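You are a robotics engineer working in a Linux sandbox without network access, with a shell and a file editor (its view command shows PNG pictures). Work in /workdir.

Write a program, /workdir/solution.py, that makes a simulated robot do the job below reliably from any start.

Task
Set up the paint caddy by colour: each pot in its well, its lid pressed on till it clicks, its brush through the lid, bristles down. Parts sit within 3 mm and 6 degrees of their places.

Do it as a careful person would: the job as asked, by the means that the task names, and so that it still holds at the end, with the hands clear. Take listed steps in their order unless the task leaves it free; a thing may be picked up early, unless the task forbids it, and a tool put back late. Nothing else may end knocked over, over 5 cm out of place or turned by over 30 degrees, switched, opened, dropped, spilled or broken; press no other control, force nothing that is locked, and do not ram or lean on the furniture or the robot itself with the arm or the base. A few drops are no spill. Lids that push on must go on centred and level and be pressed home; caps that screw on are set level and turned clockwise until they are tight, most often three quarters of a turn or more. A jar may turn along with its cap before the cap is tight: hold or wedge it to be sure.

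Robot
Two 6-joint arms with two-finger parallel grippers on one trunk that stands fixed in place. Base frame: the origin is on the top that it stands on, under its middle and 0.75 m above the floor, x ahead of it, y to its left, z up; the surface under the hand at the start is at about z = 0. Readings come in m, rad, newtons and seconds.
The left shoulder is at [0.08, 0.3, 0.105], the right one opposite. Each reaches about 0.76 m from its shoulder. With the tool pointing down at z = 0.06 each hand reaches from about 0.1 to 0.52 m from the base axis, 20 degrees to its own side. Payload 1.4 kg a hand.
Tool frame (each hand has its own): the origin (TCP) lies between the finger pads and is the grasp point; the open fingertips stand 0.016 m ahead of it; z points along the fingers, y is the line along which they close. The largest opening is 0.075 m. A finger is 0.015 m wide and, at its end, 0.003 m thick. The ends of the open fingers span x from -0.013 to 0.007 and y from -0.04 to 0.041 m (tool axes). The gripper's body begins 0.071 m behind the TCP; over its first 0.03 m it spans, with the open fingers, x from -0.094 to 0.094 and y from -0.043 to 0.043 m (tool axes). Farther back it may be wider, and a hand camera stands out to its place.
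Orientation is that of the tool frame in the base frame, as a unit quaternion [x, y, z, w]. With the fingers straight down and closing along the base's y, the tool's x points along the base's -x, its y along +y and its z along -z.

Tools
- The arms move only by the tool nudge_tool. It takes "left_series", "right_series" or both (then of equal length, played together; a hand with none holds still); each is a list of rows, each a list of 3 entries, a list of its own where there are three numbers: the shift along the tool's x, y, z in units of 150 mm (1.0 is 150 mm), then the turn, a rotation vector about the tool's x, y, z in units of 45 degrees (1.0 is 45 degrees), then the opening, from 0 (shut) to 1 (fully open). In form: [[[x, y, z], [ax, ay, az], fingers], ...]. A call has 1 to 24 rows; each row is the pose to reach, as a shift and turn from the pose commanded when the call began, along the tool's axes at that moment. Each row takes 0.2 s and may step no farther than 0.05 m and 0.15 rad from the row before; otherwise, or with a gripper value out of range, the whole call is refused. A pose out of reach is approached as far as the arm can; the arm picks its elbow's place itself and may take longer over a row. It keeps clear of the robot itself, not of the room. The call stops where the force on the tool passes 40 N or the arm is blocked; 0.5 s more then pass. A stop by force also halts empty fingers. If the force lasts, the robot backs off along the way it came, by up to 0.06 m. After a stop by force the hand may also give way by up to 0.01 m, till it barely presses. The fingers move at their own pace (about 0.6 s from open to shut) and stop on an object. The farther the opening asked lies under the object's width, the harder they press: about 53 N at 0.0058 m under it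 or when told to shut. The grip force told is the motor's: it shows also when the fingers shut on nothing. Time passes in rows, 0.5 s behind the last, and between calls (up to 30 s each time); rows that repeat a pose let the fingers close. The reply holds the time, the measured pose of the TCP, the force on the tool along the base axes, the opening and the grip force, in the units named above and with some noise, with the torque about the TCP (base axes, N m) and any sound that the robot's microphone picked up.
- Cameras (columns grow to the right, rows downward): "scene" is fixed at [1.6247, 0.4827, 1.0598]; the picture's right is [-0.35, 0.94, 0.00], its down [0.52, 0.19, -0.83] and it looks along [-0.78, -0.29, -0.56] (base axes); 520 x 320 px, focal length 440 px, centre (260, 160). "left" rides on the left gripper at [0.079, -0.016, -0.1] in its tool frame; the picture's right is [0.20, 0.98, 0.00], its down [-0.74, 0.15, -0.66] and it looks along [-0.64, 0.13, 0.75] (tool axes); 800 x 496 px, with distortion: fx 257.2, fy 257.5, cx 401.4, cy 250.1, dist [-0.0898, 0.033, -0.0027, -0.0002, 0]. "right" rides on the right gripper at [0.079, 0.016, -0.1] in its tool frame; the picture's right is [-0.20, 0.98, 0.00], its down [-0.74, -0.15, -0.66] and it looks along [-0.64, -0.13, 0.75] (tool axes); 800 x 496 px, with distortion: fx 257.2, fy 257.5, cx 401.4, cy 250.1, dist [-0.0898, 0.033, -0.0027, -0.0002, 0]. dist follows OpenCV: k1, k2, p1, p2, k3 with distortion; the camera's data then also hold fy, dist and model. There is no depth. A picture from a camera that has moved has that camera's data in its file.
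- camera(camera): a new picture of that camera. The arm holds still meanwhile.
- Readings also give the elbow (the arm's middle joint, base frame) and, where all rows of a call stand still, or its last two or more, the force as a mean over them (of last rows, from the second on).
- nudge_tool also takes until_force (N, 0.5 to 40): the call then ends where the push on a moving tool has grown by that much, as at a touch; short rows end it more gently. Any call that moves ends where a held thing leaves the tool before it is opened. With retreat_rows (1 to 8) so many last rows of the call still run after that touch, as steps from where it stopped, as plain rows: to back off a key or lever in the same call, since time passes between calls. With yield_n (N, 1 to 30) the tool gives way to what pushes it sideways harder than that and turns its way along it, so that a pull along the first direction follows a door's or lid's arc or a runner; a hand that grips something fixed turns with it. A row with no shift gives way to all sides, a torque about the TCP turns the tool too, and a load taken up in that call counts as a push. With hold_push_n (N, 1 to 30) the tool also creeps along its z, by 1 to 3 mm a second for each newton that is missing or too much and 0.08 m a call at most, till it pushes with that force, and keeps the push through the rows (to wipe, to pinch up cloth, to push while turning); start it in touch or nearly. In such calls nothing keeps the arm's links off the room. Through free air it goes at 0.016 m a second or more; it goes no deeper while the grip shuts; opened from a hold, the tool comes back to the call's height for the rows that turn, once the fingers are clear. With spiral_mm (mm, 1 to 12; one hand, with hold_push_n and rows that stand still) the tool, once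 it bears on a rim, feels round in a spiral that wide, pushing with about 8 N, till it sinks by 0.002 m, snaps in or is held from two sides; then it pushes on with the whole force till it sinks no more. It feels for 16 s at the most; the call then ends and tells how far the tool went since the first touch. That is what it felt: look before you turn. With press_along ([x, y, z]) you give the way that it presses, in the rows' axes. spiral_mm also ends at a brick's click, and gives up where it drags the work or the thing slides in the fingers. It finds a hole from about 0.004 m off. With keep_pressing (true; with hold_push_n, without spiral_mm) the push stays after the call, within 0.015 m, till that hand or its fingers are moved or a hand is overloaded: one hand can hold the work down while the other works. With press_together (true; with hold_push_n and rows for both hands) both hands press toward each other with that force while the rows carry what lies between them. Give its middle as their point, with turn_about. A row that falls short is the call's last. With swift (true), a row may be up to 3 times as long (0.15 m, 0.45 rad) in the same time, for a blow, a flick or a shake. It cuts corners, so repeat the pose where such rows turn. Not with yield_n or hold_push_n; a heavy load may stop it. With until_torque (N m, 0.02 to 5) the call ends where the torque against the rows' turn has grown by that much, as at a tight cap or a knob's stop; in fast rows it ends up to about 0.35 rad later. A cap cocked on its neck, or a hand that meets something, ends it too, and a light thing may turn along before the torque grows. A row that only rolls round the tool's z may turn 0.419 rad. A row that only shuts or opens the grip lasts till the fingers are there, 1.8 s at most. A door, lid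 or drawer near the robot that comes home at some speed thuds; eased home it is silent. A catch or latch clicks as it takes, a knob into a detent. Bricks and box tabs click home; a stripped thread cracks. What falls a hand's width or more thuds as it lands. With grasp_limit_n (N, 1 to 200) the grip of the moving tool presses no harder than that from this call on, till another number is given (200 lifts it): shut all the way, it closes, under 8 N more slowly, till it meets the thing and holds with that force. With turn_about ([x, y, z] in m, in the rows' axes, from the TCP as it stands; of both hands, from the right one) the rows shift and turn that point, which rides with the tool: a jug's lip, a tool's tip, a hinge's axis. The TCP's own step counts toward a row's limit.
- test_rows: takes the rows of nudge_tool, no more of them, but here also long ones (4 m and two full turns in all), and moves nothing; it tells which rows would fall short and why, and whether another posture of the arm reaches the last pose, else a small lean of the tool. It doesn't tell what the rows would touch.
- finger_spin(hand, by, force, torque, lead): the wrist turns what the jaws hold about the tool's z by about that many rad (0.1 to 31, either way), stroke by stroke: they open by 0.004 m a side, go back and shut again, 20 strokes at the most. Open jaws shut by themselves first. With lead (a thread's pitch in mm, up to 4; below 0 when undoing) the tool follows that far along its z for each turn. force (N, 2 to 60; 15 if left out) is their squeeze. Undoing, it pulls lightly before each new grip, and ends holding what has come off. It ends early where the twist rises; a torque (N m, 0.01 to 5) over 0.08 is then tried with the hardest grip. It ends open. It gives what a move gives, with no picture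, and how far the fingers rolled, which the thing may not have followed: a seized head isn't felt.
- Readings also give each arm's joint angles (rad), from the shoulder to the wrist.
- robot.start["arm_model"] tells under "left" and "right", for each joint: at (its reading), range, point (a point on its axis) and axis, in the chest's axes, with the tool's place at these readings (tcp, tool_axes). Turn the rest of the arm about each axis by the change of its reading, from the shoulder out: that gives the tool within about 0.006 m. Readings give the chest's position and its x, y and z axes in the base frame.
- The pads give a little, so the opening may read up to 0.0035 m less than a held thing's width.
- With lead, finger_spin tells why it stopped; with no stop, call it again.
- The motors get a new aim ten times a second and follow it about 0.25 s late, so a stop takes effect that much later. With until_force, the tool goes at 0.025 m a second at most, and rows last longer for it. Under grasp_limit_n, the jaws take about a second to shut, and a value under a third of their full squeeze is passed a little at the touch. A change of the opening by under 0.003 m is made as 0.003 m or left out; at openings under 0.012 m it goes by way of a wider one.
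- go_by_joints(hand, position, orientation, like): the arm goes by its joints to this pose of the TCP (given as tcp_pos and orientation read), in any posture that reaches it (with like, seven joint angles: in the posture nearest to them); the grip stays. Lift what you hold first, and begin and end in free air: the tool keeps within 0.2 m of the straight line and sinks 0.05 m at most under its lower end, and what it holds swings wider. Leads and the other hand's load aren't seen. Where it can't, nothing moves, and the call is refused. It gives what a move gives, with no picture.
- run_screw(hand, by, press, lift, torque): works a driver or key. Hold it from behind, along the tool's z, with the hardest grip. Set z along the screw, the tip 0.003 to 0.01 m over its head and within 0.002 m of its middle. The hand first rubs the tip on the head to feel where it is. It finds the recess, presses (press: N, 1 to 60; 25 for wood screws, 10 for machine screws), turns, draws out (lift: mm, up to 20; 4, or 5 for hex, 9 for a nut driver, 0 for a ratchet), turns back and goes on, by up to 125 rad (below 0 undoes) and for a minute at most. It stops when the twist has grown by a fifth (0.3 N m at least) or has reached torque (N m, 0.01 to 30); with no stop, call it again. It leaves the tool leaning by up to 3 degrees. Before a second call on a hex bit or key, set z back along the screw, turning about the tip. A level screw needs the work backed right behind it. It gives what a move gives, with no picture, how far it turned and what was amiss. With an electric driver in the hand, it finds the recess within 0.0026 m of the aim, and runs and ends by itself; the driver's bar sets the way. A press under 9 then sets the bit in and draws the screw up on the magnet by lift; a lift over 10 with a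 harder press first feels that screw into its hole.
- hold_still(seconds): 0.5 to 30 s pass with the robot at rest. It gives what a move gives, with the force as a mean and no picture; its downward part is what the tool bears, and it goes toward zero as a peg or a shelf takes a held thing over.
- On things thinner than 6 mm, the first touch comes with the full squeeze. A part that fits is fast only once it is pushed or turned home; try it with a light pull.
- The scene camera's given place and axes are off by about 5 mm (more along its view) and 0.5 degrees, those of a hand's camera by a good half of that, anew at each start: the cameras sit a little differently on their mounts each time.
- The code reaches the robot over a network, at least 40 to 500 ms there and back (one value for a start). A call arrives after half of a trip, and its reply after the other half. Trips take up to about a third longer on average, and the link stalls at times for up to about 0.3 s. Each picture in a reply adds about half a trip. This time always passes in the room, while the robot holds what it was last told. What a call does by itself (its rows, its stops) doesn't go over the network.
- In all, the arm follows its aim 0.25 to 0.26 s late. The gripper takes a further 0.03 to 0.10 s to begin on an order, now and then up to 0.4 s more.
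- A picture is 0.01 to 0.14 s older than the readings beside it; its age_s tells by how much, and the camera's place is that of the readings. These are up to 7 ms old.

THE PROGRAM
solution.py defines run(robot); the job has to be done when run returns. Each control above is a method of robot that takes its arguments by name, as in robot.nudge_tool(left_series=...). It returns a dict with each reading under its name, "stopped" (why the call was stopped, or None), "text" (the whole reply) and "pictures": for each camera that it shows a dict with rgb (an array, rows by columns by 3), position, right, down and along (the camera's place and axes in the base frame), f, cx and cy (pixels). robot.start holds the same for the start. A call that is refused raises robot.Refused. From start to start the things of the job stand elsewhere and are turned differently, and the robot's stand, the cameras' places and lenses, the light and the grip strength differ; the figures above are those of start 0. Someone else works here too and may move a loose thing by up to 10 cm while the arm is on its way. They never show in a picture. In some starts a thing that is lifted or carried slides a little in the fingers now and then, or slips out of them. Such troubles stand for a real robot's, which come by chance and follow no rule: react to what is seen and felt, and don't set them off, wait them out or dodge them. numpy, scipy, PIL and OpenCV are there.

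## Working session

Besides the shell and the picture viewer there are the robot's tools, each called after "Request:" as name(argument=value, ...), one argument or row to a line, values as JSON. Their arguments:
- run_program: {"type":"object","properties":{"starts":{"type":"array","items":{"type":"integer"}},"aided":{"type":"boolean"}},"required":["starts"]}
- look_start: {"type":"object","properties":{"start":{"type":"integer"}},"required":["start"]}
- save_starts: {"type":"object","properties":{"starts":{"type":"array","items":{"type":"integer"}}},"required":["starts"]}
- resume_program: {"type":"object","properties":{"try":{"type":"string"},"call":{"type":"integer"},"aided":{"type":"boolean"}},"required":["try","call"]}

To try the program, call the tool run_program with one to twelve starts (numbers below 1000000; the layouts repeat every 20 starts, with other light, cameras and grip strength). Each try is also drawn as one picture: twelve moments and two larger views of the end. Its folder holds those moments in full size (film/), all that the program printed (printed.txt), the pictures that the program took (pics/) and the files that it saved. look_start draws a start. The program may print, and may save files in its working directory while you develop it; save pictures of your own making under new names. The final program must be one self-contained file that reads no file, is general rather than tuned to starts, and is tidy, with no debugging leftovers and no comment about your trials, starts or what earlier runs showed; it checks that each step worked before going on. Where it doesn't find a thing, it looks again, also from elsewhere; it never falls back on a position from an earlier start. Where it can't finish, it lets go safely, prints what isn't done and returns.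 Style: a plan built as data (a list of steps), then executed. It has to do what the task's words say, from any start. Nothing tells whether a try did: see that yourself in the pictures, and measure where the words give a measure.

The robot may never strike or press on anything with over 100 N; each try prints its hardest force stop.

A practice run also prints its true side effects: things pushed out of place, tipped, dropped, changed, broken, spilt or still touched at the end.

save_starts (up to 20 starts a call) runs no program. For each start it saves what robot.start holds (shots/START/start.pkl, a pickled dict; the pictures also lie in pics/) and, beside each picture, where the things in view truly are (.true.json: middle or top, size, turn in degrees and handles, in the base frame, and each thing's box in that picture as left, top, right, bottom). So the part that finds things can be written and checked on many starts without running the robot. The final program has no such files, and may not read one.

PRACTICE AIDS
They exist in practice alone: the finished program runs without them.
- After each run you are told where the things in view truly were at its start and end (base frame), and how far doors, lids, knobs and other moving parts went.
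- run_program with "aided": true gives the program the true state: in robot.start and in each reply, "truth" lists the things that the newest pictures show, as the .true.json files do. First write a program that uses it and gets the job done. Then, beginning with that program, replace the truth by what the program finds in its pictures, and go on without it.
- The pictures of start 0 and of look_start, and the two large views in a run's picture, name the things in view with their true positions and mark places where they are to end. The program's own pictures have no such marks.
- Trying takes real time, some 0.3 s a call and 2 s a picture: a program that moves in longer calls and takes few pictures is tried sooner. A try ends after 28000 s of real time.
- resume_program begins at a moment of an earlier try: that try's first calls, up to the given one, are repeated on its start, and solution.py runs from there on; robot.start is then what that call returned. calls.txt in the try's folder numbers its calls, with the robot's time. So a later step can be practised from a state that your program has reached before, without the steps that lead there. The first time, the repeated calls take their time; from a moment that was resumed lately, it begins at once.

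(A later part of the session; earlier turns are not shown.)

```bash
cd /workdir; cat src/d_job.py; cat dev/shim.py dev/build.py dev/replay.py dev/show.py dev/lib.py
```

```text
# ---------------------------------------------------------------- the job

class Job:
    YAWS = np.radians(np.arange(-180, 180, 7.5))
    TILTS = np.radians(np.arange(5, 46, 5))

    def __init__(self, robot):
        self.robot, self.table = robot, Table()
        self.arms = [Arm(robot, name) for name in ("left", "right")]
        self.surveyed, self.mat, self.working = False, None, None

    # Getting about and looking.

    def go(self, arm, joints):
        floor = MAT + size("pot" if self.surveyed else "brush")[1]
        arm.offset = np.eye(4)
        route = arm.route(joints, self.table.solids(arm.held), floor - 0.005)
        dbg("go", arm.name, len(route), mm(arm.true(route)[:, :3, 3]).round().tolist())
        arm.follow(route)

    def park(self, arm):
        self.go(arm, arm.postures([-25], [0.27], [0.21], [0], [22])[0])

    def travel(self, arm, joints):
        """Go there, with the other arm out of the way."""
        if self.working not in (None, arm):
            self.park(self.working)
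        self.working = arm
        self.go(arm, joints)

    def travel_to(self, arm, tool):
        arm.offset = np.eye(4)
        joints, reachable = arm.solve(tool, margin=0.03)
        if not reachable:
            raise Trouble(f"the {arm.name} arm can't reach")
        self.travel(arm, joints)

    def picture(self, arm):
        arm.offset = np.eye(4)
        return View(self.robot.camera(camera=arm.name)["pictures"][arm.name], arm.here @ arm.mount)

    def look(self, arm):
        """Take a picture and learn from it; gives it and the parts that it showed."""
        view = self.picture(arm)
        view.cover_fingers(arm.mount, arm.opening + 0.002 * bool(arm.held))
        seen = [arm.held] if arm.held and self.table.measure_load(arm, view) else []
        self.table.anchor(arm, view)
        seen += self.table.track(view)
        dbg(keep(view))
        return view, seen

    def lookout(self, arms, points, used=()):
        """The arm and the posture that show the most of the points, unlike the postures used so far."""
        choices = []
        for arm in arms:
            joints = arm.postures(range(-60, 101, 16), np.arange(0.14, 0.5, 0.05), [0.21], (-40, 0, 40), (14, 24, 34))
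            joints = joints[arm.clearance(joints, FULL_OPENING, self.table.solids(arm.held), 0.16) > 0.02]
            near = distance(arm.true(joints)[:, None, :3, 3], points)
            worth = (arm.sees(joints, points) * (1 - near)).sum(1)
            for old in used:
                worth *= np.minimum(distance(joints, old) / 1.2, 1)
            choices.append((worth.max(), arm, joints[worth.argmax()]))
        return max(choices, key=lambda choice: choice[0])[1:]

    def survey(self):
        """Look the table over, calibrate both arms on the caddy, and find the parts."""
        table, shots = self.table, []

        def shoot(arm, joints):
            self.travel(arm, joints)
            shots.append((arm, arm.joints, self.picture(arm)))
            return shots[-1]

        def sight(arm, joints, view, trusting):
            view.eye = arm.true(joints) @ arm.mount
            view.cover_fingers(arm.mount, FULL_OPENING)
            guess = table.caddy if trusting else table.spot_caddy(view)
            if guess is not None and table.sight(arm, joints, view, guess):
                table.caddy = guess if table.caddy is None else table.caddy
                table.calibrate([a for a in self.arms if a.sightings])

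        for arm in self.arms:
            heading = np.arctan2(-arm.here[1, 0], -arm.here[0, 0])
            arm.slide(pose((*arm.here[:2, 3], 0.21), pointing(heading, np.radians(26))), pace=0.02)
        for arm in self.arms:
            unseen = spots(0.03, MAT).reshape(-1, 3)
            unseen = unseen[(unseen[:, 1] * arm.side > -0.1) & (np.abs(distance(unseen, arm.points[0]) - 0.33) < 0.25)]
            tour = []
            for _ in range(4):
                tour.append(self.lookout([arm], unseen)[1])
                unseen = unseen[~arm.sees(tour[-1], unseen)]
            own = [shoot(arm, joints) for joints in sorted(tour, key=lambda joints: joints[0] * arm.side)]
            arm.mount = finger_mount([shot[2] for shot in own], arm.mount, FULL_OPENING)
            dbg("mount", mm(arm.mount[:3, 3]))
            for shot in own:
                sight(*shot, trusting=False)
        for arm in self.arms[::-1]:
            used = [shot[1] for shot in shots if shot[0] is arm]
            for count in range(7):
                if count >= 2 and len(arm.sightings) >= 3:
                    break
                wells = carry(pose((0.35, 0, CADDY_TOP)) if table.caddy is None else table.caddy, WELLS)
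                used.append(self.lookout([arm], wells, used)[1])
                sight(*shoot(arm, used[-1]), trusting=bool(arm.sightings))
        if not all(arm.sightings for arm in self.arms):
            raise Trouble("the caddy wasn't found")
        for arm, joints, view in shots:
            if not any(joints is sighting[0] for sighting in arm.sightings):
                sight(arm, joints, view, trusting=True)
        for arm, joints, view in shots:
            view.eye = arm.true(joints) @ arm.mount
        dbg("caddy", desc(table.caddy), table.layout, [mm(a.errors) for a in self.arms])
        for thing in table.parts.values():
            frame = table.search([shot[2] for shot in shots], thing)
            if frame is not None:
                table.record(thing, frame)
        dbg([keep(shot[2]) for shot in shots])
        for thing in table.parts.values():
            self.find(thing)
        self.surveyed = True
        feet = [t.frame[:2, 3] for t in table.parts.values() if t.frame is not None and lean(t.frame) < 6]
        corners = carry(table.caddy, np.array([(x, y, 0) for x in (-1, 1) for y in (-1, 1)]) * CADDY_HALF)
        self.mat = cv2.convexHull(np.float32(feet + list(corners[:, :2])))

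    def find(self, thing):
        """Look for a part whose place isn't known, from ever new places; gives whether it is known now."""
        used = []
        for reach in (0.12, 0.12, 0.2, 0.2, 0.35, 0.35):
            if thing.frame is not None:
                break
            kin = [t.last_seen for t in self.table.parts.values() if t.kind == thing.kind and t.last_seen is not None]
            around = np.mean(kin or [self.table.caddy[:3, 3]], axis=0) if thing.last_seen is None else thing.last_seen
            points = spots(0.03, MAT).reshape(-1, 3)
            arm, joints = self.lookout(self.arms, points[distance(points[:, :2], around[:2]) < reach], used)
            used.append(joints)
            dbg("find", thing)
            self.travel(arm, joints)
            self.look(arm)
        return thing.frame is not None

    # Choosing how.

    def rate_grips(self, arm, thing, frame, lift):
        """The least cost for each tilt of gripping the part at this frame, and the yaw that gives it."""
        tools = frame @ grip_on(thing.kind, self.YAWS[None], self.TILTS[:, None])
        costs = arm.rate(tools, lift, GRIP_OPENING[thing.kind], self.table.solids(thing))
        return costs.min(1) + ((np.degrees(self.TILTS) - BEST_TILT[thing.kind]) / 18) ** 2, self.YAWS[costs.argmin(1)]

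    def choose(self, thing):
        """The arm and grip for the part's next move, and where to; by way of the mat if no arm can do it all."""
        seat = self.table.seat(thing)
        picks = {arm: self.rate_grips(arm, thing, thing.frame, LIFT) for arm in self.arms}
        puts = {arm: self.rate_grips(arm, thing, pose(seat), hover(thing, seat))[0] for arm in self.arms}
        choices = []

        def offer(arm, foot, costs, extra):
            total = picks[arm][0] + costs + extra
            k = total.argmin()
            choices.append((total[k], arm, grip_on(thing.kind, picks[arm][1][k], self.TILTS[k]), foot, k))

        for arm in self.arms:
            offer(arm, seat, puts[arm], 0)
        if min(choice[0] for choice in choices) > 22 and thing.kind != "brush":
            for first, second in itertools.product(self.arms, repeat=2):
                if np.isfinite(picks[first][0].min() + puts[second].min()):
                    for foot in self.free_spots(thing, first, second):
                        there = {arm: self.rate_grips(arm, thing, pose(foot), LIFT)[0] for arm in {first, second}}
                        offer(first, foot, there[first], (there[second] + puts[second]).min())
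        cost, arm, grip, foot, k = min(choices, key=lambda choice: choice[0])
        dbg("choose", thing, desc(thing.frame), arm.name, "cost %.1f" % cost, "tilt", np.degrees(self.TILTS[k]).round(), "yaw", np.degrees(picks[arm][1][k]).round(), "relay" if foot is not seat else "", mm(foot))
        if np.isinf(cost):
            raise Trouble("no arm can move it from where it is")
        return arm, grip, foot

    def free_spots(self, thing, *arms):
        """A few free places on the mat, the nearest to the arms first."""
        feet = spots(0.015, MAT).reshape(-1, 3)
        feet = feet[[cv2.pointPolygonTest(self.mat, (x, y), True) > 0 for x, y, _ in feet.tolist()]]
        feet = feet[self.table.solids().distance(feet + 0.01 * UP) > thing.radius + 0.016]
        reach = np.max([np.abs(distance(feet, arm.points[0]) - 0.33) for arm in arms], axis=0)
        chosen = []
        for foot in feet[reach.argsort()]:
            if len(chosen) < 10 and all(distance(foot, other) > 0.035 for other in chosen):
                chosen.append(foot)
        return chosen

    # Handling.

    def pick(self, arm, thing, grip):
        planned = thing.frame
        arm.grip = GRIP_OPENING[thing.kind]
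        self.travel_to(arm, backed(planned @ grip, LIFT))
        for height in (thing.height - GRIP_HEIGHT[thing.kind] + 0.014, 0.0):
            if thing not in self.look(arm)[1]:
                thing.frame = None
                raise Trouble("it isn't where it was")
            tool = thing.frame @ grip
            change = step_to(tool, planned @ grip)
            dbg("pick", thing, desc(thing.frame), "change", mm(change), "hand off", mm(step_to(arm.here, tool)))
            room = arm.clearance(arm.solve(tool[None])[0], arm.grip, self.table.solids(thing), 0.0)[0]
            if np.linalg.norm(change[3:]) > 0.015 or np.linalg.norm(change[:3]) > 0.15 or room < 0.002:
                raise Trouble("things have moved")
            if arm.slide(backed(tool, height), **({} if height else {"until_force": 12}))["stopped"]:
                raise Trouble("the fingers met something")
        miss = step_to(tool, arm.here)[3:]
        dbg("at grip", mm(step_to(arm.here, tool)))
        if np.linalg.norm(miss) > 0.0025:
            arm.slide(pose(miss) @ arm.here)
            dbg("at grip", mm(step_to(arm.here, tool)))
        in_hand = inverse(arm.here) @ thing.frame
        arm.set_grip(0.0)
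        axis = unit(in_hand[:3, 2] * (1, 0, 1))
        held_at = carry(in_hand, UP[None] * GRIP_HEIGHT[thing.kind])[0] * (1, 0, 1)
        arm.in_hand = standing(held_at - axis * GRIP_HEIGHT[thing.kind], axis)
        arm.held, thing.carried = thing, True
        self.check_grip(arm)
        arm.slide(backed(arm.here, LIFT))
        self.check_grip(arm)

    def check_grip(self, arm):
        dbg("gap", mm(arm.opening))
        if not -0.006 < arm.opening - 2 * arm.held.radius < 0.003:
            raise Trouble("it isn't in the fingers")

    def steer(self, arm, foot, **options):
        """Bring the foot of the held part to a point, without turning it."""
        reply = arm.slide(pose(foot - (arm.here @ arm.in_hand)[:3, 3]) @ arm.here, **options)
        dbg("steer", desc(pose(-foot) @ arm.here @ arm.in_hand), arm.force)
        self.check_grip(arm)
        return reply

    def line_up(self, arm, foot):
        """Bring the held part upright and just above where it goes in."""
        thing = arm.held
        lift = hover(thing, foot)
        for _ in range(3):
            frames = pose(foot, turn(np.outer(self.YAWS, UP)))
            costs = arm.rate(frames @ inverse(arm.in_hand), lift, GRIP_OPENING[thing.kind], self.table.solids(thing))
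            if np.isinf(costs.min()):
                raise Trouble("it can't be put there as it is held")
            frame, before = frames[costs.argmin()], arm.in_hand
            self.travel_to(arm, raised(frame, lift) @ inverse(before))
            self.check_grip(arm)
            measured = thing in self.look(arm)[1]
            change = step_to(arm.in_hand, before)
            if measured and np.linalg.norm(change[:3]) < 0.1 and np.linalg.norm(change[3:]) < 0.012:
                break
        depth = mouth(thing, foot) - foot[2]
        dbg("hover", desc(pose(-foot) @ arm.here @ arm.in_hand))
        arm.slide(raised(frame, depth + 0.012) @ inverse(arm.in_hand))
        dbg("low", desc(pose(-foot) @ arm.here @ arm.in_hand))
        self.look(arm)
        dbg("low", desc(pose(-foot) @ arm.here @ arm.in_hand))
        arm.slide(raised(frame, depth + 0.008) @ inverse(arm.in_hand))
        for height in (0.006, 0.005, 0.004, 0.003):
            miss = (arm.here @ arm.in_hand)[:2, 3] - foot[:2]
            dbg("miss", mm(miss))
            if np.linalg.norm(miss) < 0.0008:
                break
            self.steer(arm, foot + UP * (depth + height))

    def put(self, arm, foot):
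        thing = arm.held
        self.line_up(arm, foot)
        self.steer(arm, foot - UP * 0.015, until_force=10)
        if thing.kind == "lid" and foot[2] > MAT:
            down = arm.here[2, :3] * -1
            reply = arm.play([arm.command], still=9, hold_push_n=28, press_along=down.tolist())
            dbg("pressed", desc(pose(-foot) @ arm.here @ arm.in_hand), arm.force)
            self.look(arm)
            arm.shift(np.r_[0, 0, 0, 0, 0, 0.015])
            dbg("eased", desc(pose(-foot) @ arm.here @ arm.in_hand), arm.force)
        thing.frame = arm.here @ arm.in_hand
        self.let_go(arm)
        view, _ = self.look(arm)
        frame, fit = self.table.match(view, thing, pose(foot), FREE)
        dbg("placed", thing, desc(pose(-foot) @ frame), fit)
        thing.frame = pose(foot)

    def let_go(self, arm):
        thing, arm.held = arm.held, None
        arm.set_grip(GRIP_OPENING[thing.kind])
        arm.slide(backed(arm.here, 0.06))

    def set_up(self, kind, colour):
        thing = self.table.parts[kind, colour]
        for _ in range(4):
            if thing.home or not self.find(thing):
                return
            try:
                arm, grip, foot = self.choose(thing)
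                self.pick(arm, thing, grip)
                self.put(arm, foot)
                thing.carried, thing.home = False, foot[2] > MAT
                thing.last_seen = thing.middle
            except Trouble as trouble:
                dbg("TROUBLE", thing, trouble)
                if self.working.held:
                    raise
                self.working.slide(backed(self.working.here, 0.03))


def mouth(thing, foot):
    return MOUTH[thing.kind] if foot[2] > MAT else MAT


def hover(thing, foot):
    """How far above its place a part is brought before it is lowered."""
    return 0.105 - foot[2] if thing.kind != "lid" else max(0.11 - foot[2], 0.045)


ONLY = None  # dbg


def run(robot):
    job = Job(robot)
    job.survey()
    plan = [(kind, colour) for kind in KINDS for colour in COLOURS]
    if ONLY: plan = [p for p in plan if p[1] in ONLY]  # dbg
    for kind, colour in plan:
        job.set_up(kind, colour)
    job.park(job.working)


# ---- dev shim
import pickle as _pickle, time as _time, traceback as _tb
np.set_printoptions(precision=1, suppress=True, linewidth=200)
_LOG = []
_STATE = {'t': 0, 'n': 0, 'pics': 0}
def dbg(*a):
    if len(a) == 1 and (a[0] is None or isinstance(a[0], list)): return
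    print(f"[{_STATE['n']} p{_STATE['pics']} {_STATE['t']:.0f}s]", *a)
def mm(x): return np.asarray(x) * 1000
def desc(T): return f"{mm(T[:3,3])} ax{np.degrees(T[:2,2])}"
class _Logged:
    def __init__(self, robot):
        self._r = robot; self.start = robot.start; self.Refused = robot.Refused
    def __getattr__(self, name):
        def call(**kw):
            r = getattr(self._r, name)(**kw)
            _STATE['n'] += 1; _STATE['t'] = r.get('time') or _STATE['t']
            if name == 'camera': _STATE['pics'] += 1
            slim = dict(r); slim['pictures'] = {c: {k: v for k, v in p.items() if k != 'rgb'} for c, p in r.get('pictures', {}).items()}
            _LOG.append((name, kw, slim))
            extra = [l for l in r['text'].splitlines() if not any(l.startswith(p) for p in ('time', 'left_', 'right_', 'chest', 'taken', 'left joints', 'right joints'))]
            if extra or r['stopped']: dbg('REPLY', name, r['stopped'], extra)
            return r
        return call
_run = run
def run(robot):
    t = _time.time(); c = _time.process_time()
    try:
        _run(_Logged(robot))
    except Exception:
        _tb.print_exc(); print(_tb.format_exc())
    finally:
        if getattr(robot, 'replay', False) is not True:
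            _pickle.dump((robot.start, _LOG), open('log.pkl', 'wb'))
        print('real', round(_time.time() - t), 'cpu', round(_time.process_time() - c))
Fit.__repr__ = lambda f: f"<{f.matched} s{f.support:.2f} c{f.coverage:.2f}>"

_KEPT = []
KEEP_DIR = '.'
def draw(view, scale=1):
    im = cv2.resize(np.clip(view.image, 0, 255).astype(np.uint8)[..., ::-1], None, fx=scale, fy=scale, interpolation=cv2.INTER_CUBIC).copy()
    for here, m, t in getattr(view, 'drawn', []):
        for p, a, b in zip(here, m, t):
            cv2.circle(im, tuple(np.rint((p + .5) * scale - .5).astype(int).tolist()), 0 if scale < 2 else 1, (255, 255, 255) if a else (255, 0, 255) if b else (255, 255, 0), -1)
    return im
def keep(view):
    if KEEP_DIR != '.': cv2.imwrite(f"{KEEP_DIR}/p{view.number:03d}.png", draw(view, 2)[:700])
_vinit = View.__init__
def _vi(self, *a):
    _vinit(self, *a); self.number = _STATE['pics']
View.__init__ = _vi
import sys,re
src=''.join(open('/workdir/src/'+f).read() for f in ['a_base.py','b_vision.py','c_arm.py','c2_table.py','d_job.py'])
if 'final' in sys.argv:
    src=''.join(l for l in src.splitlines(True) if not l.rstrip().endswith('# dbg') and not l.lstrip().startswith('dbg('))
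else:
    src+=open('/workdir/dev/shim.py').read()
    for a in sys.argv[1:]:
        if '=' in a: src+='\n'+a+'\n'
open('/workdir/solution.py','w').write(src)
"""replay.py RUN [own] [prof]: feed a run's replies to its own solution.py (own) or the current one; overlays go to /tmp/ov"""
import sys,pickle,glob,os,numpy as np,cv2,shutil
run=glob.glob(f'/workdir/runs/{int(sys.argv[1]):03d}_*')[0]
start,log=pickle.load(open(run+'/log.pkl','rb'))
pics=sorted((f for f in glob.glob(run+'/pics/*.png') if not os.path.basename(f).startswith('000')),key=lambda f:int(os.path.basename(f).split('_')[0]))
class End(BaseException): pass
class Robot:
    replay=True
    class Refused(Exception): pass
    def __init__(s): s.start=start; s.i=0; s.p=0
    def __getattr__(s,name):
        def call(**kw):
            if s.i>=len(log): raise End('log ends')
            n,k,r=log[s.i]; s.i+=1
            if n!=name: raise End(f'diverged at {s.i}: {name} for {n}')
            if n=='camera':
                r=dict(r); r['pictures']={c:dict(p,rgb=cv2.imread(pics[s.p])[...,::-1]) for c,p in r['pictures'].items()}; s.p+=1
            return r
        return call
path=run+'/solution.py' if 'own' in sys.argv else '/workdir/solution.py'
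G={}; exec(compile(open(path).read(),path,'exec'),G)
if 'prof' not in sys.argv:
    shutil.rmtree('/tmp/ov',ignore_errors=True); os.makedirs('/tmp/ov'); G['KEEP_DIR']='/tmp/ov'
def go():
    try: G['run'](Robot())
    except End as e: print(e)
if 'prof' in sys.argv:
    import cProfile,pstats; cProfile.run('go()','/tmp/prof'); pstats.Stats('/tmp/prof').sort_stats('cumtime').print_stats(45)
else: go()
"""show.py RUN|ov n n n ...: montage of numbered pictures -> v.png"""
import sys,glob,os,cv2,numpy as np
ns=[int(a) for a in sys.argv[2:] if a.isdigit()]
if sys.argv[1]=='ov': ims=[cv2.imread(f'/tmp/ov/p{n:03d}.png')[:,300:1300] for n in ns]
else:
    run=glob.glob(f'/workdir/runs/{int(sys.argv[1]):03d}_*')[0]
    pics=sorted((f for f in glob.glob(run+'/pics/*.png') if not os.path.basename(f).startswith('000')),key=lambda f:int(os.path.basename(f).split('_')[0]))
    ims=[cv2.imread(pics[n-1])[:340] for n in ns]
    if 'zoom' in sys.argv: ims=[cv2.resize(i[:310,200:600],None,fx=2,fy=2,interpolation=cv2.INTER_CUBIC) for i in ims]
for n,i in zip(ns,ims): cv2.putText(i,str(n),(5,i.shape[0]-8),0,.8,(255,255,255),2)
if len(ims)%2 and len(ims)>1: ims.append(0*ims[0])
cv2.imwrite('/workdir/v.png',np.vstack([np.hstack(ims[i:i+2]) for i in range(0,len(ims),2)]))
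import pickle,time,sys,json,glob,os
_src=''.join(open('/workdir/src/'+f).read() for f in ['a_base.py','b_vision.py','c_arm.py','c2_table.py','d_job.py'] if os.path.exists('/workdir/src/'+f))
if 'def run(' not in _src: _src+='\ndef run(robot): pass\n'
open('/tmp/lib_src.py','w').write(_src+open('/workdir/dev/shim.py').read())
exec(compile(open('/tmp/lib_src.py').read(),'/tmp/lib_src.py','exec'))
```

```bash
cd /workdir; ls runs runs/005*; cat runs/005*/printed.txt | cut -c1-220 | head -250
```

```text
runs:
002_start7
003_start7
004_start7
005_start7
006_start2
006_start4
006_start7

runs/005_start7:
calls.txt
film
film.png
pics
printed.txt
solution.py
[2 p0 4s] go left 2 [[399.0, 295.0, 209.0], [316.0, 436.0, 210.0]]
[5 p1 10s] go left 2 [[321.0, 436.0, 209.0], [299.0, 283.0, 210.0]]
[7 p2 14s] go left 2 [[304.0, 283.0, 208.0], [254.0, 159.0, 210.0]]
[10 p3 21s] go left 2 [[257.0, 161.0, 208.0], [254.0, 159.0, 210.0]]
[12 p4 27s] mount [ 74.9 -15.3 -93.4]
[12 p4 27s] spot ['red', 'orange', 'yellow', 'green', 'blue', 'purple'] [395.6 -83.8  46.8] ax[-2.   0.7] <294 s0.78 c0.98>
[12 p4 27s] sight left <294 s0.78 c0.98> off [ 0.  0. -0. -0.  0.  0.]
[12 p4 27s] go left 2 [[250.0, 162.0, 207.0], [305.0, 414.0, 210.0]]
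[13 p4 33s] go right 2 [[390.0, -222.0, 209.0], [254.0, -159.0, 210.0]]
[16 p5 37s] go right 2 [[259.0, -156.0, 210.0], [254.0, -159.0, 210.0]]
[18 p6 42s] go right 2 [[257.0, -158.0, 209.0], [299.0, -283.0, 210.0]]
[21 p7 50s] go right 2 [[300.0, -281.0, 209.0], [316.0, -436.0, 210.0]]
[23 p8 53s] mount [  83.    17.4 -102. ]
[23 p8 53s] spot ['red', 'orange', 'yellow', 'green', 'blue', 'purple'] [393.6 -75.   30.2] ax[-0.2  1.7] <384 s1.00 c1.00>
[23 p8 53s] sight right <384 s1.00 c1.00> off [-0.   0.1  0.  -0.  -0.   0. ]
[23 p8 53s] go right 2 [[312.0, -432.0, 214.0], [206.0, 62.0, 210.0]]
[26 p9 63s] sight right <317 s0.95 c0.87> off [-12.6   4.9   4.5   8.3  -5.7   5.5]
[26 p9 63s] go right 2 [[202.0, 67.0, 207.0], [449.0, -273.0, 210.0]]
[28 p10 69s] sight right <359 s1.00 c0.93> off [-3.2 -0.9 -1.3 -2.5 -2.9 -1.6]
[28 p10 69s] go right 2 [[449.0, -269.0, 208.0], [305.0, -414.0, 210.0]]
[29 p10 74s] go left 2 [[297.0, 419.0, 209.0], [206.0, -62.0, 210.0]]
[32 p11 81s] sight left <341 s0.96 c0.93> off [-17.9  -1.3   5.5  -0.   -4.2   5.1]
[32 p11 81s] go left 2 [[206.0, -59.0, 207.0], [426.0, 167.0, 210.0]]
[34 p12 86s] sight left <339 s0.91 c0.97> off [ 8.5  4.8  4.3 -0.5  5.  -8.4]
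[34 p12 86s] sight left <0 s0.00 c0.00> off [0. 0. 0. 0. 0. 0.]
[34 p12 86s] sight left <0 s0.00 c0.00> off [0. 0. 0. 0. 0. 0.]
[34 p12 86s] sight left <306 s0.99 c0.80> off [ 4.8 15.3  0.3 -3.3  1.4 -5.1]
[34 p12 86s] sight right <360 s0.99 c0.95> off [-4.8  5.7  0.6 -1.6 -0.3 -0.7]
[34 p12 86s] sight right <78 s1.00 c0.20> off [-2.8  0.7 -5.2 -0.3 -1.5 -0.5]
[34 p12 86s] sight right <0 s0.00 c0.00> off [0. 0. 0. 0. 0. 0.]
[34 p12 86s] caddy [389.1 -66.5  37. ] ax[0. 0.] ['red', 'orange', 'yellow', 'green', 'blue', 'purple'] [array([-19.2, -13.9,  11.7,  26.7, -11.3,  11.1,  24.6,  40.5,   7.4,  -3.3,  -1.9,  -1.2,   1.8,   1. ,  -1.9,   0
[34 p12 86s] search red pot [412. 320.   9.] [0.  1.  0.  0.8 0.  0.5 0.  0.  0.4 0.6 0.  0. ] -> [413.8 323.6   6.5] ax[-0. -0.] <91 s0.99 c1.00>
[34 p12 86s] search orange pot [260. 188.   9.] [0.  0.  0.8 1.  0.  0.2 0.  0.  0.9 0.5 0.  0. ] -> [259.8 189.3   9.2] ax[ 0. -0.] <81 s0.88 c1.00>
[34 p12 86s] search yellow pot [432. 212.   9.] [0.  0.9 1.  1.  0.5 0.7 0.  0.5 0.8 0.  0.4] -> [439.5 211.    4.8] ax[-5.5  1. ] <83 s0.90 c1.00>
[34 p12 86s] search green pot [368. 140.   9.] [0.  0.  0.9 1.  0.9 0.8 0.  0.  0.9 0.8 0.  0.5] -> [372.8 138.1   1.4] ax[-0.3  1. ] <83 s0.91 c0.99>
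[34 p12 86s] search blue pot [456. 140.   9.] [0.  0.1 1.  0.5 1.  1.  0.  0.  0.7 0.8 0.  1. ] -> [454.8 140.8   6.7] ax[-0.  0.] <81 s0.88 c1.00>
[34 p12 86s] search purple pot [292. 296.   9.] [0.  1.  0.  1.  0.  0.3 0.  1.  0.9 0.  0. ] -> [290.3 295.4   7.4] ax[-0. -0.] <65 s0.71 c1.00>
[34 p12 86s] search red lid [ 376. -272.    9.] [0.  0.  0.2 0.  0.8 0.2 1.  0.  0.5 0.  0.  0.7] -> [ 376.3 -272.4    8.3] ax[ 0. -0.] <69 s0.99 c1.00>
[34 p12 86s] search orange lid [ 468. -356.    9.] [ 0.   0.   0.6  0.   1.   0.   1.   0.1  0.4  0.6 -0.1  0.1] -> [ 466.1 -356.3    8.3] ax[ 0. -0.] <70 s1.00 c1.00>
[34 p12 86s] search yellow lid [440. 212.   9.] [ 0.   0.1  0.4  0.3 -0.1 -0.2  0.   0.2  0.2  0.   0.1] -> [444.8 210.1   2.4] ax[-7.2 -0.5] <31 s0.79 c0.56>
[34 p12 86s] search green lid [ 464. -272.    9.] [0.  0.  0.2 0.4 0.9 0.5 1.  0.  0.6 0.9 0.3 0. ] -> [ 464.2 -269.4    8.3] ax[0. 0.] <70 s1.00 c1.00>
[34 p12 86s] search blue lid [ 288. -276.    9.] [0.  0.  0.  0.  0.9 0.  0.8 0.  0.  0.  0.1 0.8] -> [ 289.  -274.     8.5] ax[-0.  0.] <66 s0.94 c1.00>
[34 p12 86s] search purple lid [ 340. -352.    9.] [ 0.   0.   0.7  0.   1.   0.   1.   0.   0.  -0.2  0.1] -> [ 338.8 -352.5    8.2] ax[ 0. -0.] <62 s0.89 c1.00>
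[34 p12 86s] search red brush [ 252. -144.    9.] [0.  0.  0.  0.  1.  1.  0.  0.  0.2 0.  0.9 0.6] -> [ 251.9 -144.4    8.8] ax[-0. -0.] <64 s0.85 c1.00>
[34 p12 86s] search orange brush [248.   4.   9.] [0.  0.  0.8 0.6 0.9 0.9 0.  0.  0.8 0.  0.9 1. ] -> [234.1   9.1   8.4] ax[ 7.1 -1.3] <66 s0.88 c1.00>
[34 p12 86s] search yellow brush [248. -96.   9.] [ 0.   0.   0.1  0.   1.   1.   0.   0.   1.   0.   0.4 -0.1] -> [248.9 -94.2   9.2] ax[ 0. -0.] <74 s0.97 c1.00>
[34 p12 86s] search green brush [ 252. -196.    9.] [0.  0.  0.  0.  1.  1.  0.  0.  0.  0.  0.9 0.8] -> [ 251.3 -196.     8.9] ax[ 0. -0.] <62 s0.82 c1.00>
[34 p12 86s] search blue brush [248.  56.   9.] [0.  0.  0.9 0.8 0.  0.4 0.  0.  1.  0.  0.4 0.2] -> [248.5  55.5   8.4] ax[-0. -0.] <72 s0.96 c1.00>
[34 p12 86s] search purple brush [248. -44.   9.] [0.  0.  0.7 0.  1.  1.  0.  1.  0.  0.6 1. ] -> [247.9 -44.2   9. ] ax[ 0. -0.] <71 s0.95 c1.00>
[34 p12 86s] choose orange pot [259.8 189.3   9.2] ax[ 0. -0.] right cost 9.9 tilt 30.0 yaw 68.0  [433.1 -65.5  15. ]
[34 p12 86s] go left 2 [[421.0, 167.0, 216.0], [305.0, 414.0, 210.0]]
[35 p12 121s] go right 2 [[305.0, -407.0, 210.0], [258.0, 185.0, 130.0]]
[38 p13 130s] sight right <16 s1.00 c0.04> off [ 0.7  0.9  3.1 -0.4  1.7  0.8]
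[38 p13 130s] pick orange pot [259.2 190.7  11.1] ax[ 0. -0.] change [ 0.   0.6  0.  -0.6  1.4  2. ] hand off [-1.5  6.5  2.5  0.4 -4.6 77.1]
[40 p14 133s] sight right <0 s0.00 c0.00> off [0. 0. 0. 0. 0. 0.]
[40 p14 133s] MOVED purple pot [292.5 301.9  37. ] -> [295.3 310.4  10.4] ax[ 0. -0.]
[40 p14 133s] pick orange pot [259.4 191.4  11. ] ax[ 0. -0.] change [-0.1  0.6  0.  -0.4  2.1  1.8] hand off [-5.1  1.7  0.8  1.1  1.3 26.4]
[41 p14 136s] at grip [-7.8  2.2  0.6  0.1  0.2 -1.4]
[42 p14 138s] gap 47.800000000000004
[43 p14 140s] gap 47.800000000000004
[43 p14 140s] go right 2 [[258.0, 188.0, 142.0], [429.0, -68.0, 149.0]]
[44 p14 144s] gap 47.800000000000004
[45 p15 144s] load orange pot <63 s1.00 c0.68> slip [-1.3 -3.   0.7 -2.5 -0.5 -2. ]
[45 p15 144s] sight right <233 s1.00 c0.61> off [ 0.1  0.6 -4.3  0.9  0.3  0.6]
[45 p15 144s] hover [-0.2  1.6 87. ] ax[0.8 0.2]
[46 p15 147s] low [-2.3 -0.7 34.5] ax[0.2 0.1]
[47 p16 147s] load orange pot <31 s0.97 c0.35> slip [-1.8  2.2  1.   0.2  0.  -0.2]
[47 p16 147s] sight right <261 s1.00 c0.68> off [-0.3 -0.2 -2.7  0.3  0.6  0. ]
[47 p16 147s] low [-2.6 -1.4 34.7] ax[0.4 0. ]
[48 p16 149s] miss [ 0.9 -0.4]
[49 p16 151s] steer [-0.7 -1.   0.1] ax[-0.2 -0.1] [1.1 1.1 2.1]
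[49 p16 151s] gap 47.800000000000004
[49 p16 151s] miss [-0.7 -1. ]
[50 p16 152s] steer [-0.3  0.2  1.2] ax[-0.4 -0.2] [ 0.7 -0.6 -0.6]
[50 p16 152s] gap 47.800000000000004
[50 p16 152s] miss [-0.3  0.2]
[51 p16 154s] steer [ 2.3  1.6 16.1] ax[-1.2 -0.9] [-2.  -0.7  9.8]
[51 p16 154s] gap 47.800000000000004
[54 p17 158s] sight right <250 s1.00 c0.65> off [ 1.3 -0.4  3.  -1.   1.8  0. ]
[54 p17 158s] placed orange pot [2.2 1.1 0.5] ax[-0.6 -0.9] <39 s0.89 c0.48>
[54 p17 158s] choose green pot [368.  141.    7.7] ax[0. 0.] left cost 7.8 tilt 15.0 yaw -30.0  [343.2  20.6  15. ]
[54 p17 158s] go right 3 [[429.0, -67.0, 91.0], [442.0, -224.0, 162.0], [305.0, -413.0, 210.0]]
[55 p17 167s] go left 2 [[305.0, 411.0, 211.0], [366.0, 142.0, 129.0]]
[57 p18 171s] sight left <304 s0.97 c0.82> off [ 2.4  2.9 -2.9 -3.1 -0.9 -1.7]
[57 p18 171s] pick green pot [367.8 138.5   9. ] ax[-0. -0.] change [ 0.2 -0.2 -0.  -0.3 -2.5  1.4] hand off [-4.5  9.7 10.1 -1.3  6.6 75.1]
[59 p19 174s] sight left <282 s0.94 c0.78> off [ 0.5  0.5 -0.4 -1.8 -1.5 -0.1]
[59 p19 174s] pick green pot [367.8 138.4   8.9] ax[-0. -0.] change [ 0.3 -0.2 -0.  -0.2 -2.6  1.3] hand off [-13.2 -18.2  -6.9   4.4  -2.4  38.9]
[60 p19 177s] at grip [ 3.1 -1.6 -1.2  1.7 -0.7  0.1]
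[61 p19 179s] gap 48.800000000000004
[62 p19 181s] gap 48.800000000000004
[62 p19 181s] go left 2 [[362.0, 138.0, 116.0], [343.0, 21.0, 152.0]]
[63 p19 183s] gap 48.800000000000004
[64 p20 183s] load green pot <52 s0.98 c0.58> slip [-0.1  6.4  0.1 -1.   0.2 -0.9]
[64 p20 183s] sight left <194 s1.00 c0.51> off [-7.3  4.5 -1.2 -1.4 -0.7  2.6]
[64 p20 183s] MOVED yellow brush [248.9 -94.2  84.2] -> [252.2 -73.1   8.3] ax[ -1.2 -10.2]
[64 p20 183s] hover [ 2.1  2.6 89.8] ax[-0.3 -0.7]
[65 p20 187s] low [ 1.9 -0.4 31.8] ax[ 0.5 -0.8]
[66 p21 187s] load green pot <38 s0.97 c0.42> slip [-2.7  3.   0.8 -1.8  0.5  1.7]
[66 p21 187s] sight left <163 s0.98 c0.43> off [-7.4  2.  -0.1 -0.4 -1.   2.7]
[66 p21 187s] low [ 3.1 -1.1 29.6] ax[ 0.6 -1.1]
[67 p21 189s] miss [-0.6  1.4]
[68 p21 190s] steer [-0.8  1.2 -1.8] ax[ 0.3 -0.6] [ 1.5 -0.9  0.3]
[68 p21 190s] gap 48.800000000000004
[68 p21 190s] miss [-0.8  1.2]
[69 p21 192s] steer [-0.5  0.9 -0.3] ax[ 0.1 -0.5] [-0.7 -0.1 -1.7]
[69 p21 192s] gap 48.800000000000004
[69 p21 192s] miss [-0.5  0.9]
[70 p21 193s] steer [-0.5  0.8  0.9] ax[ 0.1 -0.5] [-0.1  0.7 -1.9]
[70 p21 193s] gap 48.800000000000004
[70 p21 193s] miss [-0.5  0.8]
[71 p21 194s] steer [-0.9  0.2  1.8] ax[ 0.1 -0.5] [ 0.   0.7 -0.7]
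[71 p21 194s] gap 48.800000000000004
[72 p21 196s] steer [ 1.5 -4.4 14.9] ax[-0.6  0.4] [ 0.4 -0.5  6.1]
[72 p21 196s] gap 48.800000000000004
[75 p22 199s] sight left <231 s0.94 c0.64> off [-7.2  2.5  0.9  0.2 -0.2  1.9]
[75 p22 199s] doubt green brush <36 s0.67 c0.73>
[75 p22 199s] search green brush [ 236. -520.    9.] [0.4] -> [ 238.7 -520.1    9.1] ax[-1.9  0.3] <14 s0.70 c0.27>
[75 p22 199s] search green brush [ 236. -540.    9.] [0.4] -> [ 239.3 -540.2    8.9] ax[-2.7  0.3] <16 s0.84 c0.26>
[75 p22 199s] search green brush [ 240. -500.    9.] [0.4] -> [ 240.  -499.2   -4.1] ax[-1.8  0.5] <43 s0.75 c0.77>
[75 p22 199s] MOVED green brush [ 251.6 -196.3   83.7] -> [ 240.  -499.2   -4.1] ax[-1.8  0.5]
[75 p22 199s] placed green pot [ 4.1 -6.5 -3.6] ax[-1.4  3.7] <42 s0.89 c0.51>
[75 p22 199s] choose orange lid [ 466.1 -356.3    8.3] ax[ 0. -0.] right cost 7.7 tilt 20.0 yaw -22.0  [433.1 -65.5  62. ]
[75 p22 199s] go left 2 [[342.0, 21.0, 104.0], [305.0, 415.0, 209.0]]
[76 p22 207s] go right 2 [[309.0, -413.0, 210.0], [463.0, -355.0, 104.0]]
[78 p23 211s] sight right <0 s0.00 c0.00> off [0. 0. 0. 0. 0. 0.]
[78 p23 211s] pick orange lid [ 466.  -352.4    8. ] ax[ 0. -0.] change [-0.1  0.1  0.  -0.1  4.  -0.2] hand off [ 7.9  9.3  3.8 -4.9 -2.5 75.5]
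[80 p24 213s] sight right <0 s0.00 c0.00> off [0. 0. 0. 0. 0. 0.]
[80 p24 213s] pick orange lid [ 466.5 -352.     7.9] ax[0. 0.] change [-0.1  0.1  0.   0.5  4.3 -0.4] hand off [ -0.1 -19.9  -0.1   4.6  -2.7  24.3]
[81 p24 216s] at grip [-0.8 -1.5 -1.3 -0.   1.4  0.2]
[82 p24 218s] gap 55.4
[83 p24 220s] gap 55.4
[83 p24 220s] go right 2 [[462.0, -349.0, 87.0], [430.0, -67.0, 131.0]]
[84 p24 224s] gap 55.4
[85 p25 224s] load orange lid <46 s0.98 c0.67> slip [  5.3 -10.7  -1.8  -1.3  -0.5  -1.2]
[85 p25 224s] sight right <209 s1.00 c0.54> off [-0.3  3.2  6.  -1.8  1.3  0.2]
[85 p25 224s] hover [ 4.4 -3.2 52.2] ax[-1.1  0.2]
[86 p25 226s] low [ 1.5 -1.8 26.1] ax[-0.5  0.4]
[87 p26 226s] load orange lid <36 s1.00 c0.51> slip [ 0.6  3.7 -0.2  0.1  0.1  0.1]
[87 p26 226s] sight right <231 s1.00 c0.60> off [ 0.3  3.2  6.2 -1.8  1.5  0.3]
[87 p26 226s] low [ 1.6 -2.3 25.9] ax[-0.3  0.5]
[88 p26 229s] miss [ 2.3 -0.7]
[89 p26 230s] steer [2.9 0.3 9.7] ax[-2.6 -1.1] [ 1.7  0.  10.7]
[89 p26 230s] gap 55.4
[89 p26 230s] miss [2.9 0.3]
[90 p26 231s] steer [7.1 4.4 9.1] ax[-4.5 -2.5] [ 0.1 -1.1 12.2]
[90 p26 231s] gap 55.4
[90 p26 231s] miss [7.1 4.4]
[91 p26 232s] steer [6.9 4.2 9.7] ax[-6.4 -3.5] [ 0.3 -1.  14.4]
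[91 p26 232s] gap 55.4
[91 p26 232s] miss [6.9 4.2]
[92 p26 234s] steer [ 7.3  4.  10.3] ax[-8.2 -4.5] [-1.1 -2.8 15.4]
[92 p26 234s] gap 55.4
[93 p26 236s] steer [37.3 19.8 23.2] ax[-16.4  -8.3] [ 1.9 -0.8 15.2]
[93 p26 236s] gap 54.6
[94 p26 239s] pressed [ 33.3  22.2 -31.5] ax[-17.  -10.5] [-1.2 -3.5 21.1]
[95 p27 239s] load orange lid <30 s0.88 c0.49> slip [ -2.2 362.    1.9  -4.7  -0.4  -3. ]
[95 p27 239s] sight right <107 s0.68 c0.41> off [-12.4  29.9   4.7  -4.8  -0.5  -4.7]
[95 p27 239s] MOVED blue pot [456.5 143.1  35.6] -> [447.8 139.1   0.1] ax[1.  0.3]
[96 p27 241s] eased [ 31.6  23.3 -24.8] ax[ 1.2 -0.5] [-0.9 -0.6 13.1]
[99 p28 244s] sight right <229 s1.00 c0.60> off [ 0.2  5.7  3.7 -2.8  1.5 -0.8]
[99 p28 244s] MOVED blue pot [448.3 139.2  28.1] -> [456.4 142.    8.8] ax[ 0. -0.]
[99 p28 244s] placed orange lid [-1.5 -2.7 -5.1] ax[-2.  -2.4] <9 s0.21 c0.60>
[99 p28 244s] choose green lid [ 464.2 -269.6    8.5] ax[ 0. -0.] right cost 7.8 tilt 20.0 yaw 0.0  [343.2  20.6  62. ]
[99 p28 244s] go right 3 [[430.0, -68.0, 55.0], [463.0, -173.0, 113.0], [461.0, -270.0, 104.0]]
[102 p29 251s] sight right <63 s1.00 c0.16> off [-4.9  1.  -1.8 -1.8 -0.7 -0.6]
[102 p29 251s] pick green lid [ 465.1 -269.7    9. ] ax[0. 0.] change [-0.  -0.2 -0.   0.9 -0.1  0.5] hand off [ -8.  -13.8  -3.9  -0.6   1.4  77.3]
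[104 p30 254s] sight right <56 s1.00 c0.15> off [ 0.1  2.4 -1.  -0.9 -0.2 -0. ]
[104 p30 254s] pick green lid [ 465.3 -269.8    8.6] ax[0. 0.] change [-0.1 -0.2  0.   1.  -0.2  0.1] hand off [ 2.6  2.9 -3.1  1.7  0.7 25.8]
[105 p30 258s] at grip [ 0.3  2.7 -1.5 -0.   0.6 -1.9]
[106 p30 259s] gap 55.9
[107 p30 261s] gap 55.9
[107 p30 261s] go right 3 [[458.0, -271.0, 86.0], [430.0, -110.0, 126.0], [342.0, 17.0, 129.0]]
[108 p30 267s] gap 55.9
[109 p31 267s] load green lid <45 s0.98 c0.66> slip [ 3.6  3.6 -1.3 -0.3 -0.5  0.5]
[109 p31 267s] sight right <175 s1.00 c0.46> off [ 7.2  2.9  4.2 -0.6  0.5  0.1]
[109 p31 267s] hover [ 5.2 -1.8 48.9] ax[-0.8  0.5]
[110 p31 270s] low [-1.9  0.7 20.9] ax[0.6 0.4]
[111 p32 270s] load green lid <46 s0.94 c0.70> slip [ -0.9 -15.5   0.3  -0.   -0.    0.4]
[111 p32 270s] sight right <180 s1.00 c0.47> off [ 9.3  2.6  2.5 -0.1  0.6  0.4]
[111 p32 270s] low [-2.2  0.8 20. ] ax[ 0.4 -0.3]
[112 p32 272s] miss [-2.   1.1]
[113 p32 273s] steer [-0.4  0.6  0.9] ax[ 0.1 -0.3] [0.4 0.3 0.9]
[113 p32 273s] gap 55.9
[113 p32 273s] miss [-0.4  0.6]
[114 p32 275s] REPLY nudge_tool stopped in row 3 (right hand): the force on the tool changed by as much as was asked; the commanded pose now lies on the row's line, as far along as the tool got ["stopped in row 3 (right 
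[114 p32 275s] steer [-1.8 -1.7 26.3] ax[ 0.  -0.2] [-2.5 -1.6 -1. ]
[114 p32 275s] gap 55.9
[115 p32 278s] pressed [4.5 4.5 3.7] ax[-2.9 -3.3] [-3.7 -2.6 19.1]
[116 p33 278s] load green lid <30 s0.75 c0.57> slip [  4.3 250.6  -2.8  -0.2  -0.2   0.2]
[116 p33 278s] sight right <169 s1.00 c0.44> off [ 2.8  4.9 -3.1  0.5 -0.9 -1.5]
[117 p33 280s] eased [3.  3.5 6.4] ax[ 0.3 10.5] [-5.2 -3.6  9.3]
[120 p34 283s] sight right <160 s1.00 c0.42> off [ 5.   2.  -4.   0.9 -1.2  0.2]
[120 p34 283s] placed green lid [1.3 1.6 4.2] ax[ 1.3 13.7] <49 s0.98 c0.71>
[120 p34 283s] choose orange brush [247.    6.3   9. ] ax[-0. -0.] right cost 5.2 tilt 35.0 yaw 68.0  [433.1 -65.5  18. ]
[120 p34 283s] go right 3 [[347.0, 22.0, 116.0], [296.0, 7.0, 202.0], [245.0, 1.0, 214.0]]
[123 p35 289s] sight right <154 s0.99 c0.41> off [ 5.   1.6 -0.8 -0.3  1.5 -0.1]
[123 p35 289s] pick orange brush [247.9   4.9   8.6] ax[ 0. -0.] change [-0.2  0.8  0.   1.  -1.4 -0.4] hand off [-23.5   3.7 -10.5   1.1  -2.1  71.2]
[125 p36 292s] sight right <121 s0.98 c0.32> off [ 5.3  5.2 -0.4 -0.4  1.3 -0.2]
[125 p36 292s] doubt yellow brush <0 s0.00 c0.59>
[125 p36 292s] search yellow brush [284. -88.   9.] [0.4] -> [276.  -87.1   8.9] ax[-9.1 -3.2] <44 s0.88 c0.66>
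[125 p36 292s] MOVED yellow brush [250.9 -82.9  84.2] -> [276.  -87.1   8.9] ax[-9.1 -3.2]
[125 p36 292s] MOVED blue brush [247.2  56.5  83. ] -> [250.5  64.3   9. ] ax[ 0. -0.]
[125 p36 292s] pick orange brush [248.9   6.4   8.1] ax[ 0. -0.] change [-0.3  0.6  0.   2.   0.1 -0.9] hand off [-2.8 -2.3 -2.5 -1.8 -1.6 42.4]
[126 p36 296s] at grip [ 8.6 -3.1  4.  -2.1  2.5  1.8]
[127 p36 297s] at grip [ 5.6 -0.   5.1 -1.8  0.7 -0.7]
[128 p36 298s] gap 9.2
[129 p36 300s] gap 9.2
[129 p36 300s] go right 2 [[246.0, -1.0, 215.0], [428.0, -68.0, 234.0]]
[130 p36 304s] gap 9.2
[131 p37 304s] load orange brush <53 s0.90 c0.43> slip [-2.  19.7  1.5  0.8 -0.6 -1.4]
[131 p37 304s] sight right <66 s1.00 c0.17> off [-5.7 -0.7 -8.6  0.4 -1.5  0. ]
[131 p37 304s] hover [-6.1  2.4 90.7] ax[ 0.9 -0.2]
[132 p37 306s] low [-1.5 -0.6 65.9] ax[1.4 0.9]
[133 p38 306s] load orange brush <52 s0.96 c0.39> slip [  4.3 -38.1  -3.   -0.2  -0.1   0.1]
[133 p38 306s] sight right <92 s1.00 c0.24> off [-2.4  6.7 -6.3  0.4 -1.1  0.4]
[133 p38 306s] low [ 3.   1.  65.7] ax[-0.7  0.1]
[134 p38 308s] miss [ 2.5 -0.4]
[135 p38 309s] steer [ 1.9 -0.3 -0.9] ax[-0.5  0.1] [ 0.8  0.4 -0.6]
[135 p38 309s] gap 9.2
[135 p38 309s] miss [ 1.9 -0.3]
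[136 p38 310s] steer [1.8 0.6 2.4] ax[-0.8 -0.1] [1.9 0.7 0.5]
[136 p38 310s] gap 9.2
[136 p38 310s] miss [1.8 0.6]
[137 p38 312s] steer [-2.6 -1.3  2.4] ax[-0.6  0. ] [1.5 1.1 2.1]
[137 p38 312s] gap 9.2
[137 p38 312s] miss [-2.6 -1.3]
[138 p38 313s] steer [-2.7 -1.   1.9] ax[-0.5  0.1] [0.8 0.9 1.5]
[138 p38 313s] gap 9.2
[139 p38 317s] steer [ 9.   5.8 12.8] ax[-2.6 -1.3] [1.2 1.  6.2]
[139 p38 317s] gap 9.4
[142 p39 320s] sight right <113 s1.00 c0.29> off [-2.9  6.5 -3.9  0.1 -0.5 -0.1]
[142 p39 320s] placed orange brush [ 7.5  4.1 -2.8] ax[ 0.3 -0.2] <64 s1.00 c0.88>
[142 p39 320s] choose green brush [ 240.  -499.2   -4.1] ax[-1.8  0.5] right cost 5.1 tilt 30.0 yaw -53.0  [343.2  20.6  18. ]
[142 p39 320s] go right 3 [[428.0, -69.0, 194.0], [457.0, -127.0, 254.0], [232.0, -495.0, 201.0]]
[145 p40 330s] sight right <0 s0.00 c0.00> off [0. 0. 0. 0. 0. 0.]
[145 p40 330s] doubt green brush <0 s0.00 c1.00>
[145 p40 330s] TROUBLE green brush it isn't where it was
[146 p40 333s] find green brush
[146 p40 333s] go right 2 [[233.0, -494.0, 229.0], [295.0, -350.0, 210.0]]
[148 p41 336s] sight right <0 s0.00 c0.00> off [0. 0. 0. 0. 0. 0.]
[148 p41 336s] find green brush
[148 p41 336s] go right 2 [[294.0, -350.0, 209.0], [161.0, -397.0, 210.0]]
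[150 p42 340s] sight right <0 s0.00 c0.00> off [0. 0. 0. 0. 0. 0.]
[150 p42 340s] find green brush
[150 p42 340s] go right 2 [[159.0, -397.0, 213.0], [155.0, -464.0, 210.0]]
[152 p43 344s] sight right <53 s0.96 c0.14> off [-7.2  6.7 -4.5  0.   1.3 -6. ]
[152 p43 344s] find green brush
[152 p43 344s] go right 2 [[153.0, -466.0, 210.0], [304.0, -414.0, 209.0]]
[153 p43 348s] go left 2 [[309.0, 416.0, 208.0], [244.0, -154.0, 210.0]]
[156 p44 357s] sight left <168 s1.00 c0.44> off [-11.8   5.2   3.4  -0.3  -0.6   0.9]
```

```bash
cd /workdir; ls runs/006*; ls runs/005*/pics | head -80; cat runs/005*/calls.txt | cut -c1-160 | head -120
```

```text
runs/006_start2:
calls.txt
film
film.png
log.pkl
pics
printed.txt
solution.py

runs/006_start4:
calls.txt
film
film.png
log.pkl
pics
printed.txt
solution.py

runs/006_start7:
calls.txt
film
film.png
log.pkl
pics
printed.txt
solution.py
000_left.json
000_left.png
000_right.json
000_right.png
000_scene.json
000_scene.png
006_left.json
006_left.png
009_left.json
009_left.png
013_left.json
013_left.png
016_left.json
016_left.png
021_right.json
021_right.png
024_right.json
024_right.png
028_right.json
028_right.png
030_right.json
030_right.png
035_right.json
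035_right.png
038_right.json
038_right.png
044_left.json
044_left.png
047_left.json
047_left.png
053_right.json
053_right.png
055_right.json
055_right.png
061_right.json
061_right.png
064_right.json
064_right.png
072_right.json
072_right.png
076_left.json
076_left.png
078_left.json
078_left.png
084_left.json
084_left.png
087_left.json
087_left.png
097_left.json
097_left.png
101_right.json
101_right.png
103_right.json
103_right.png
109_right.json
109_right.png
111_right.json
111_right.png
120_right.json
120_right.png
124_right.json
124_right.png
128_right.json
128_right.png
130_right.json
130_right.png
136_right.json
136_right.png
138_right.json
138_right.png
143_right.json
143_right.png
148_right.json
148_right.png
151_right.json
151_right.png
153_right.json
153_right.png
160_right.json
160_right.png
1 2.3 s nudge_tool
2 4.4 s nudge_tool
3 6.0 s go_by_joints
4 10.5 s nudge_tool
5 10.8 s camera
6 13.9 s nudge_tool
7 14.1 s camera
8 19.9 s nudge_tool
9 21.4 s nudge_tool
10 21.7 s camera
11 26.8 s nudge_tool
12 27.0 s camera
13 33.2 s nudge_tool
14 34.2 s go_by_joints
15 36.9 s nudge_tool
16 37.1 s camera
17 42.3 s nudge_tool
18 42.5 s camera
19 48.3 s nudge_tool
20 49.8 s nudge_tool
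21 50.0 s camera
22 53.1 s nudge_tool
23 53.4 s camera
24 61.1 s nudge_tool
25 62.8 s nudge_tool
26 63.1 s camera
27 68.7 s nudge_tool
28 68.9 s camera
29 73.9 s nudge_tool
30 79.5 s nudge_tool
31 81.2 s nudge_tool
32 81.4 s camera
33 85.8 s nudge_tool
34 86.0 s camera
35 121.3 s nudge_tool
36 126.9 s nudge_tool
37 130.2 s nudge_tool
38 130.4 s camera
39 132.8 s nudge_tool
40 133.0 s camera
41 136.0 s nudge_tool
42 137.7 s nudge_tool
43 139.8 s nudge_tool
44 143.8 s nudge_tool
45 144.1 s camera
46 146.6 s nudge_tool
47 146.8 s camera
48 149.4 s nudge_tool
49 150.6 s nudge_tool
50 151.7 s nudge_tool
51 154.4 s nudge_tool
52 155.5 s nudge_tool
53 157.5 s nudge_tool
54 157.7 s camera
55 166.7 s nudge_tool
56 170.8 s nudge_tool
57 171.0 s camera
58 173.6 s nudge_tool
59 173.8 s camera
60 177.2 s nudge_tool
61 178.9 s nudge_tool
62 181.0 s nudge_tool
63 183.4 s nudge_tool
64 183.6 s camera
65 186.6 s nudge_tool
66 186.8 s camera
67 189.2 s nudge_tool
68 190.3 s nudge_tool
69 191.5 s nudge_tool
70 192.6 s nudge_tool
71 193.8 s nudge_tool
72 196.4 s nudge_tool
73 197.5 s nudge_tool
74 199.3 s nudge_tool
75 199.5 s camera
76 207.4 s nudge_tool
77 210.6 s nudge_tool
78 210.8 s camera
79 213.3 s nudge_tool
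80 213.5 s camera
81 216.2 s nudge_tool
82 217.8 s nudge_tool
83 219.9 s nudge_tool
84 223.7 s nudge_tool
85 224.0 s camera
86 226.3 s nudge_tool
87 226.5 s camera
88 228.9 s nudge_tool
89 230.1 s nudge_tool
90 231.2 s nudge_tool
91 232.4 s nudge_tool
92 233.6 s nudge_tool
93 236.0 s nudge_tool
94 238.8 s nudge_tool
95 239.0 s camera
96 241.2 s nudge_tool
97 242.3 s nudge_tool
98 244.3 s nudge_tool
99 244.5 s camera
100 247.8 s go_by_joints
101 251.3 s nudge_tool
102 251.7 s camera
103 254.5 s nudge_tool
104 254.8 s camera
105 257.6 s nudge_tool
106 259.2 s nudge_tool
107 261.1 s nudge_tool
108 267.1 s nudge_tool
109 267.3 s camera
110 269.5 s nudge_tool
111 269.8 s camera
112 272.1 s nudge_tool
113 273.2 s nudge_tool
114 275.1 s nudge_tool
115 277.9 s nudge_tool
116 278.1 s camera
117 280.3 s nudge_tool
118 281.5 s nudge_tool
119 283.2 s nudge_tool
120 283.4 s camera
```

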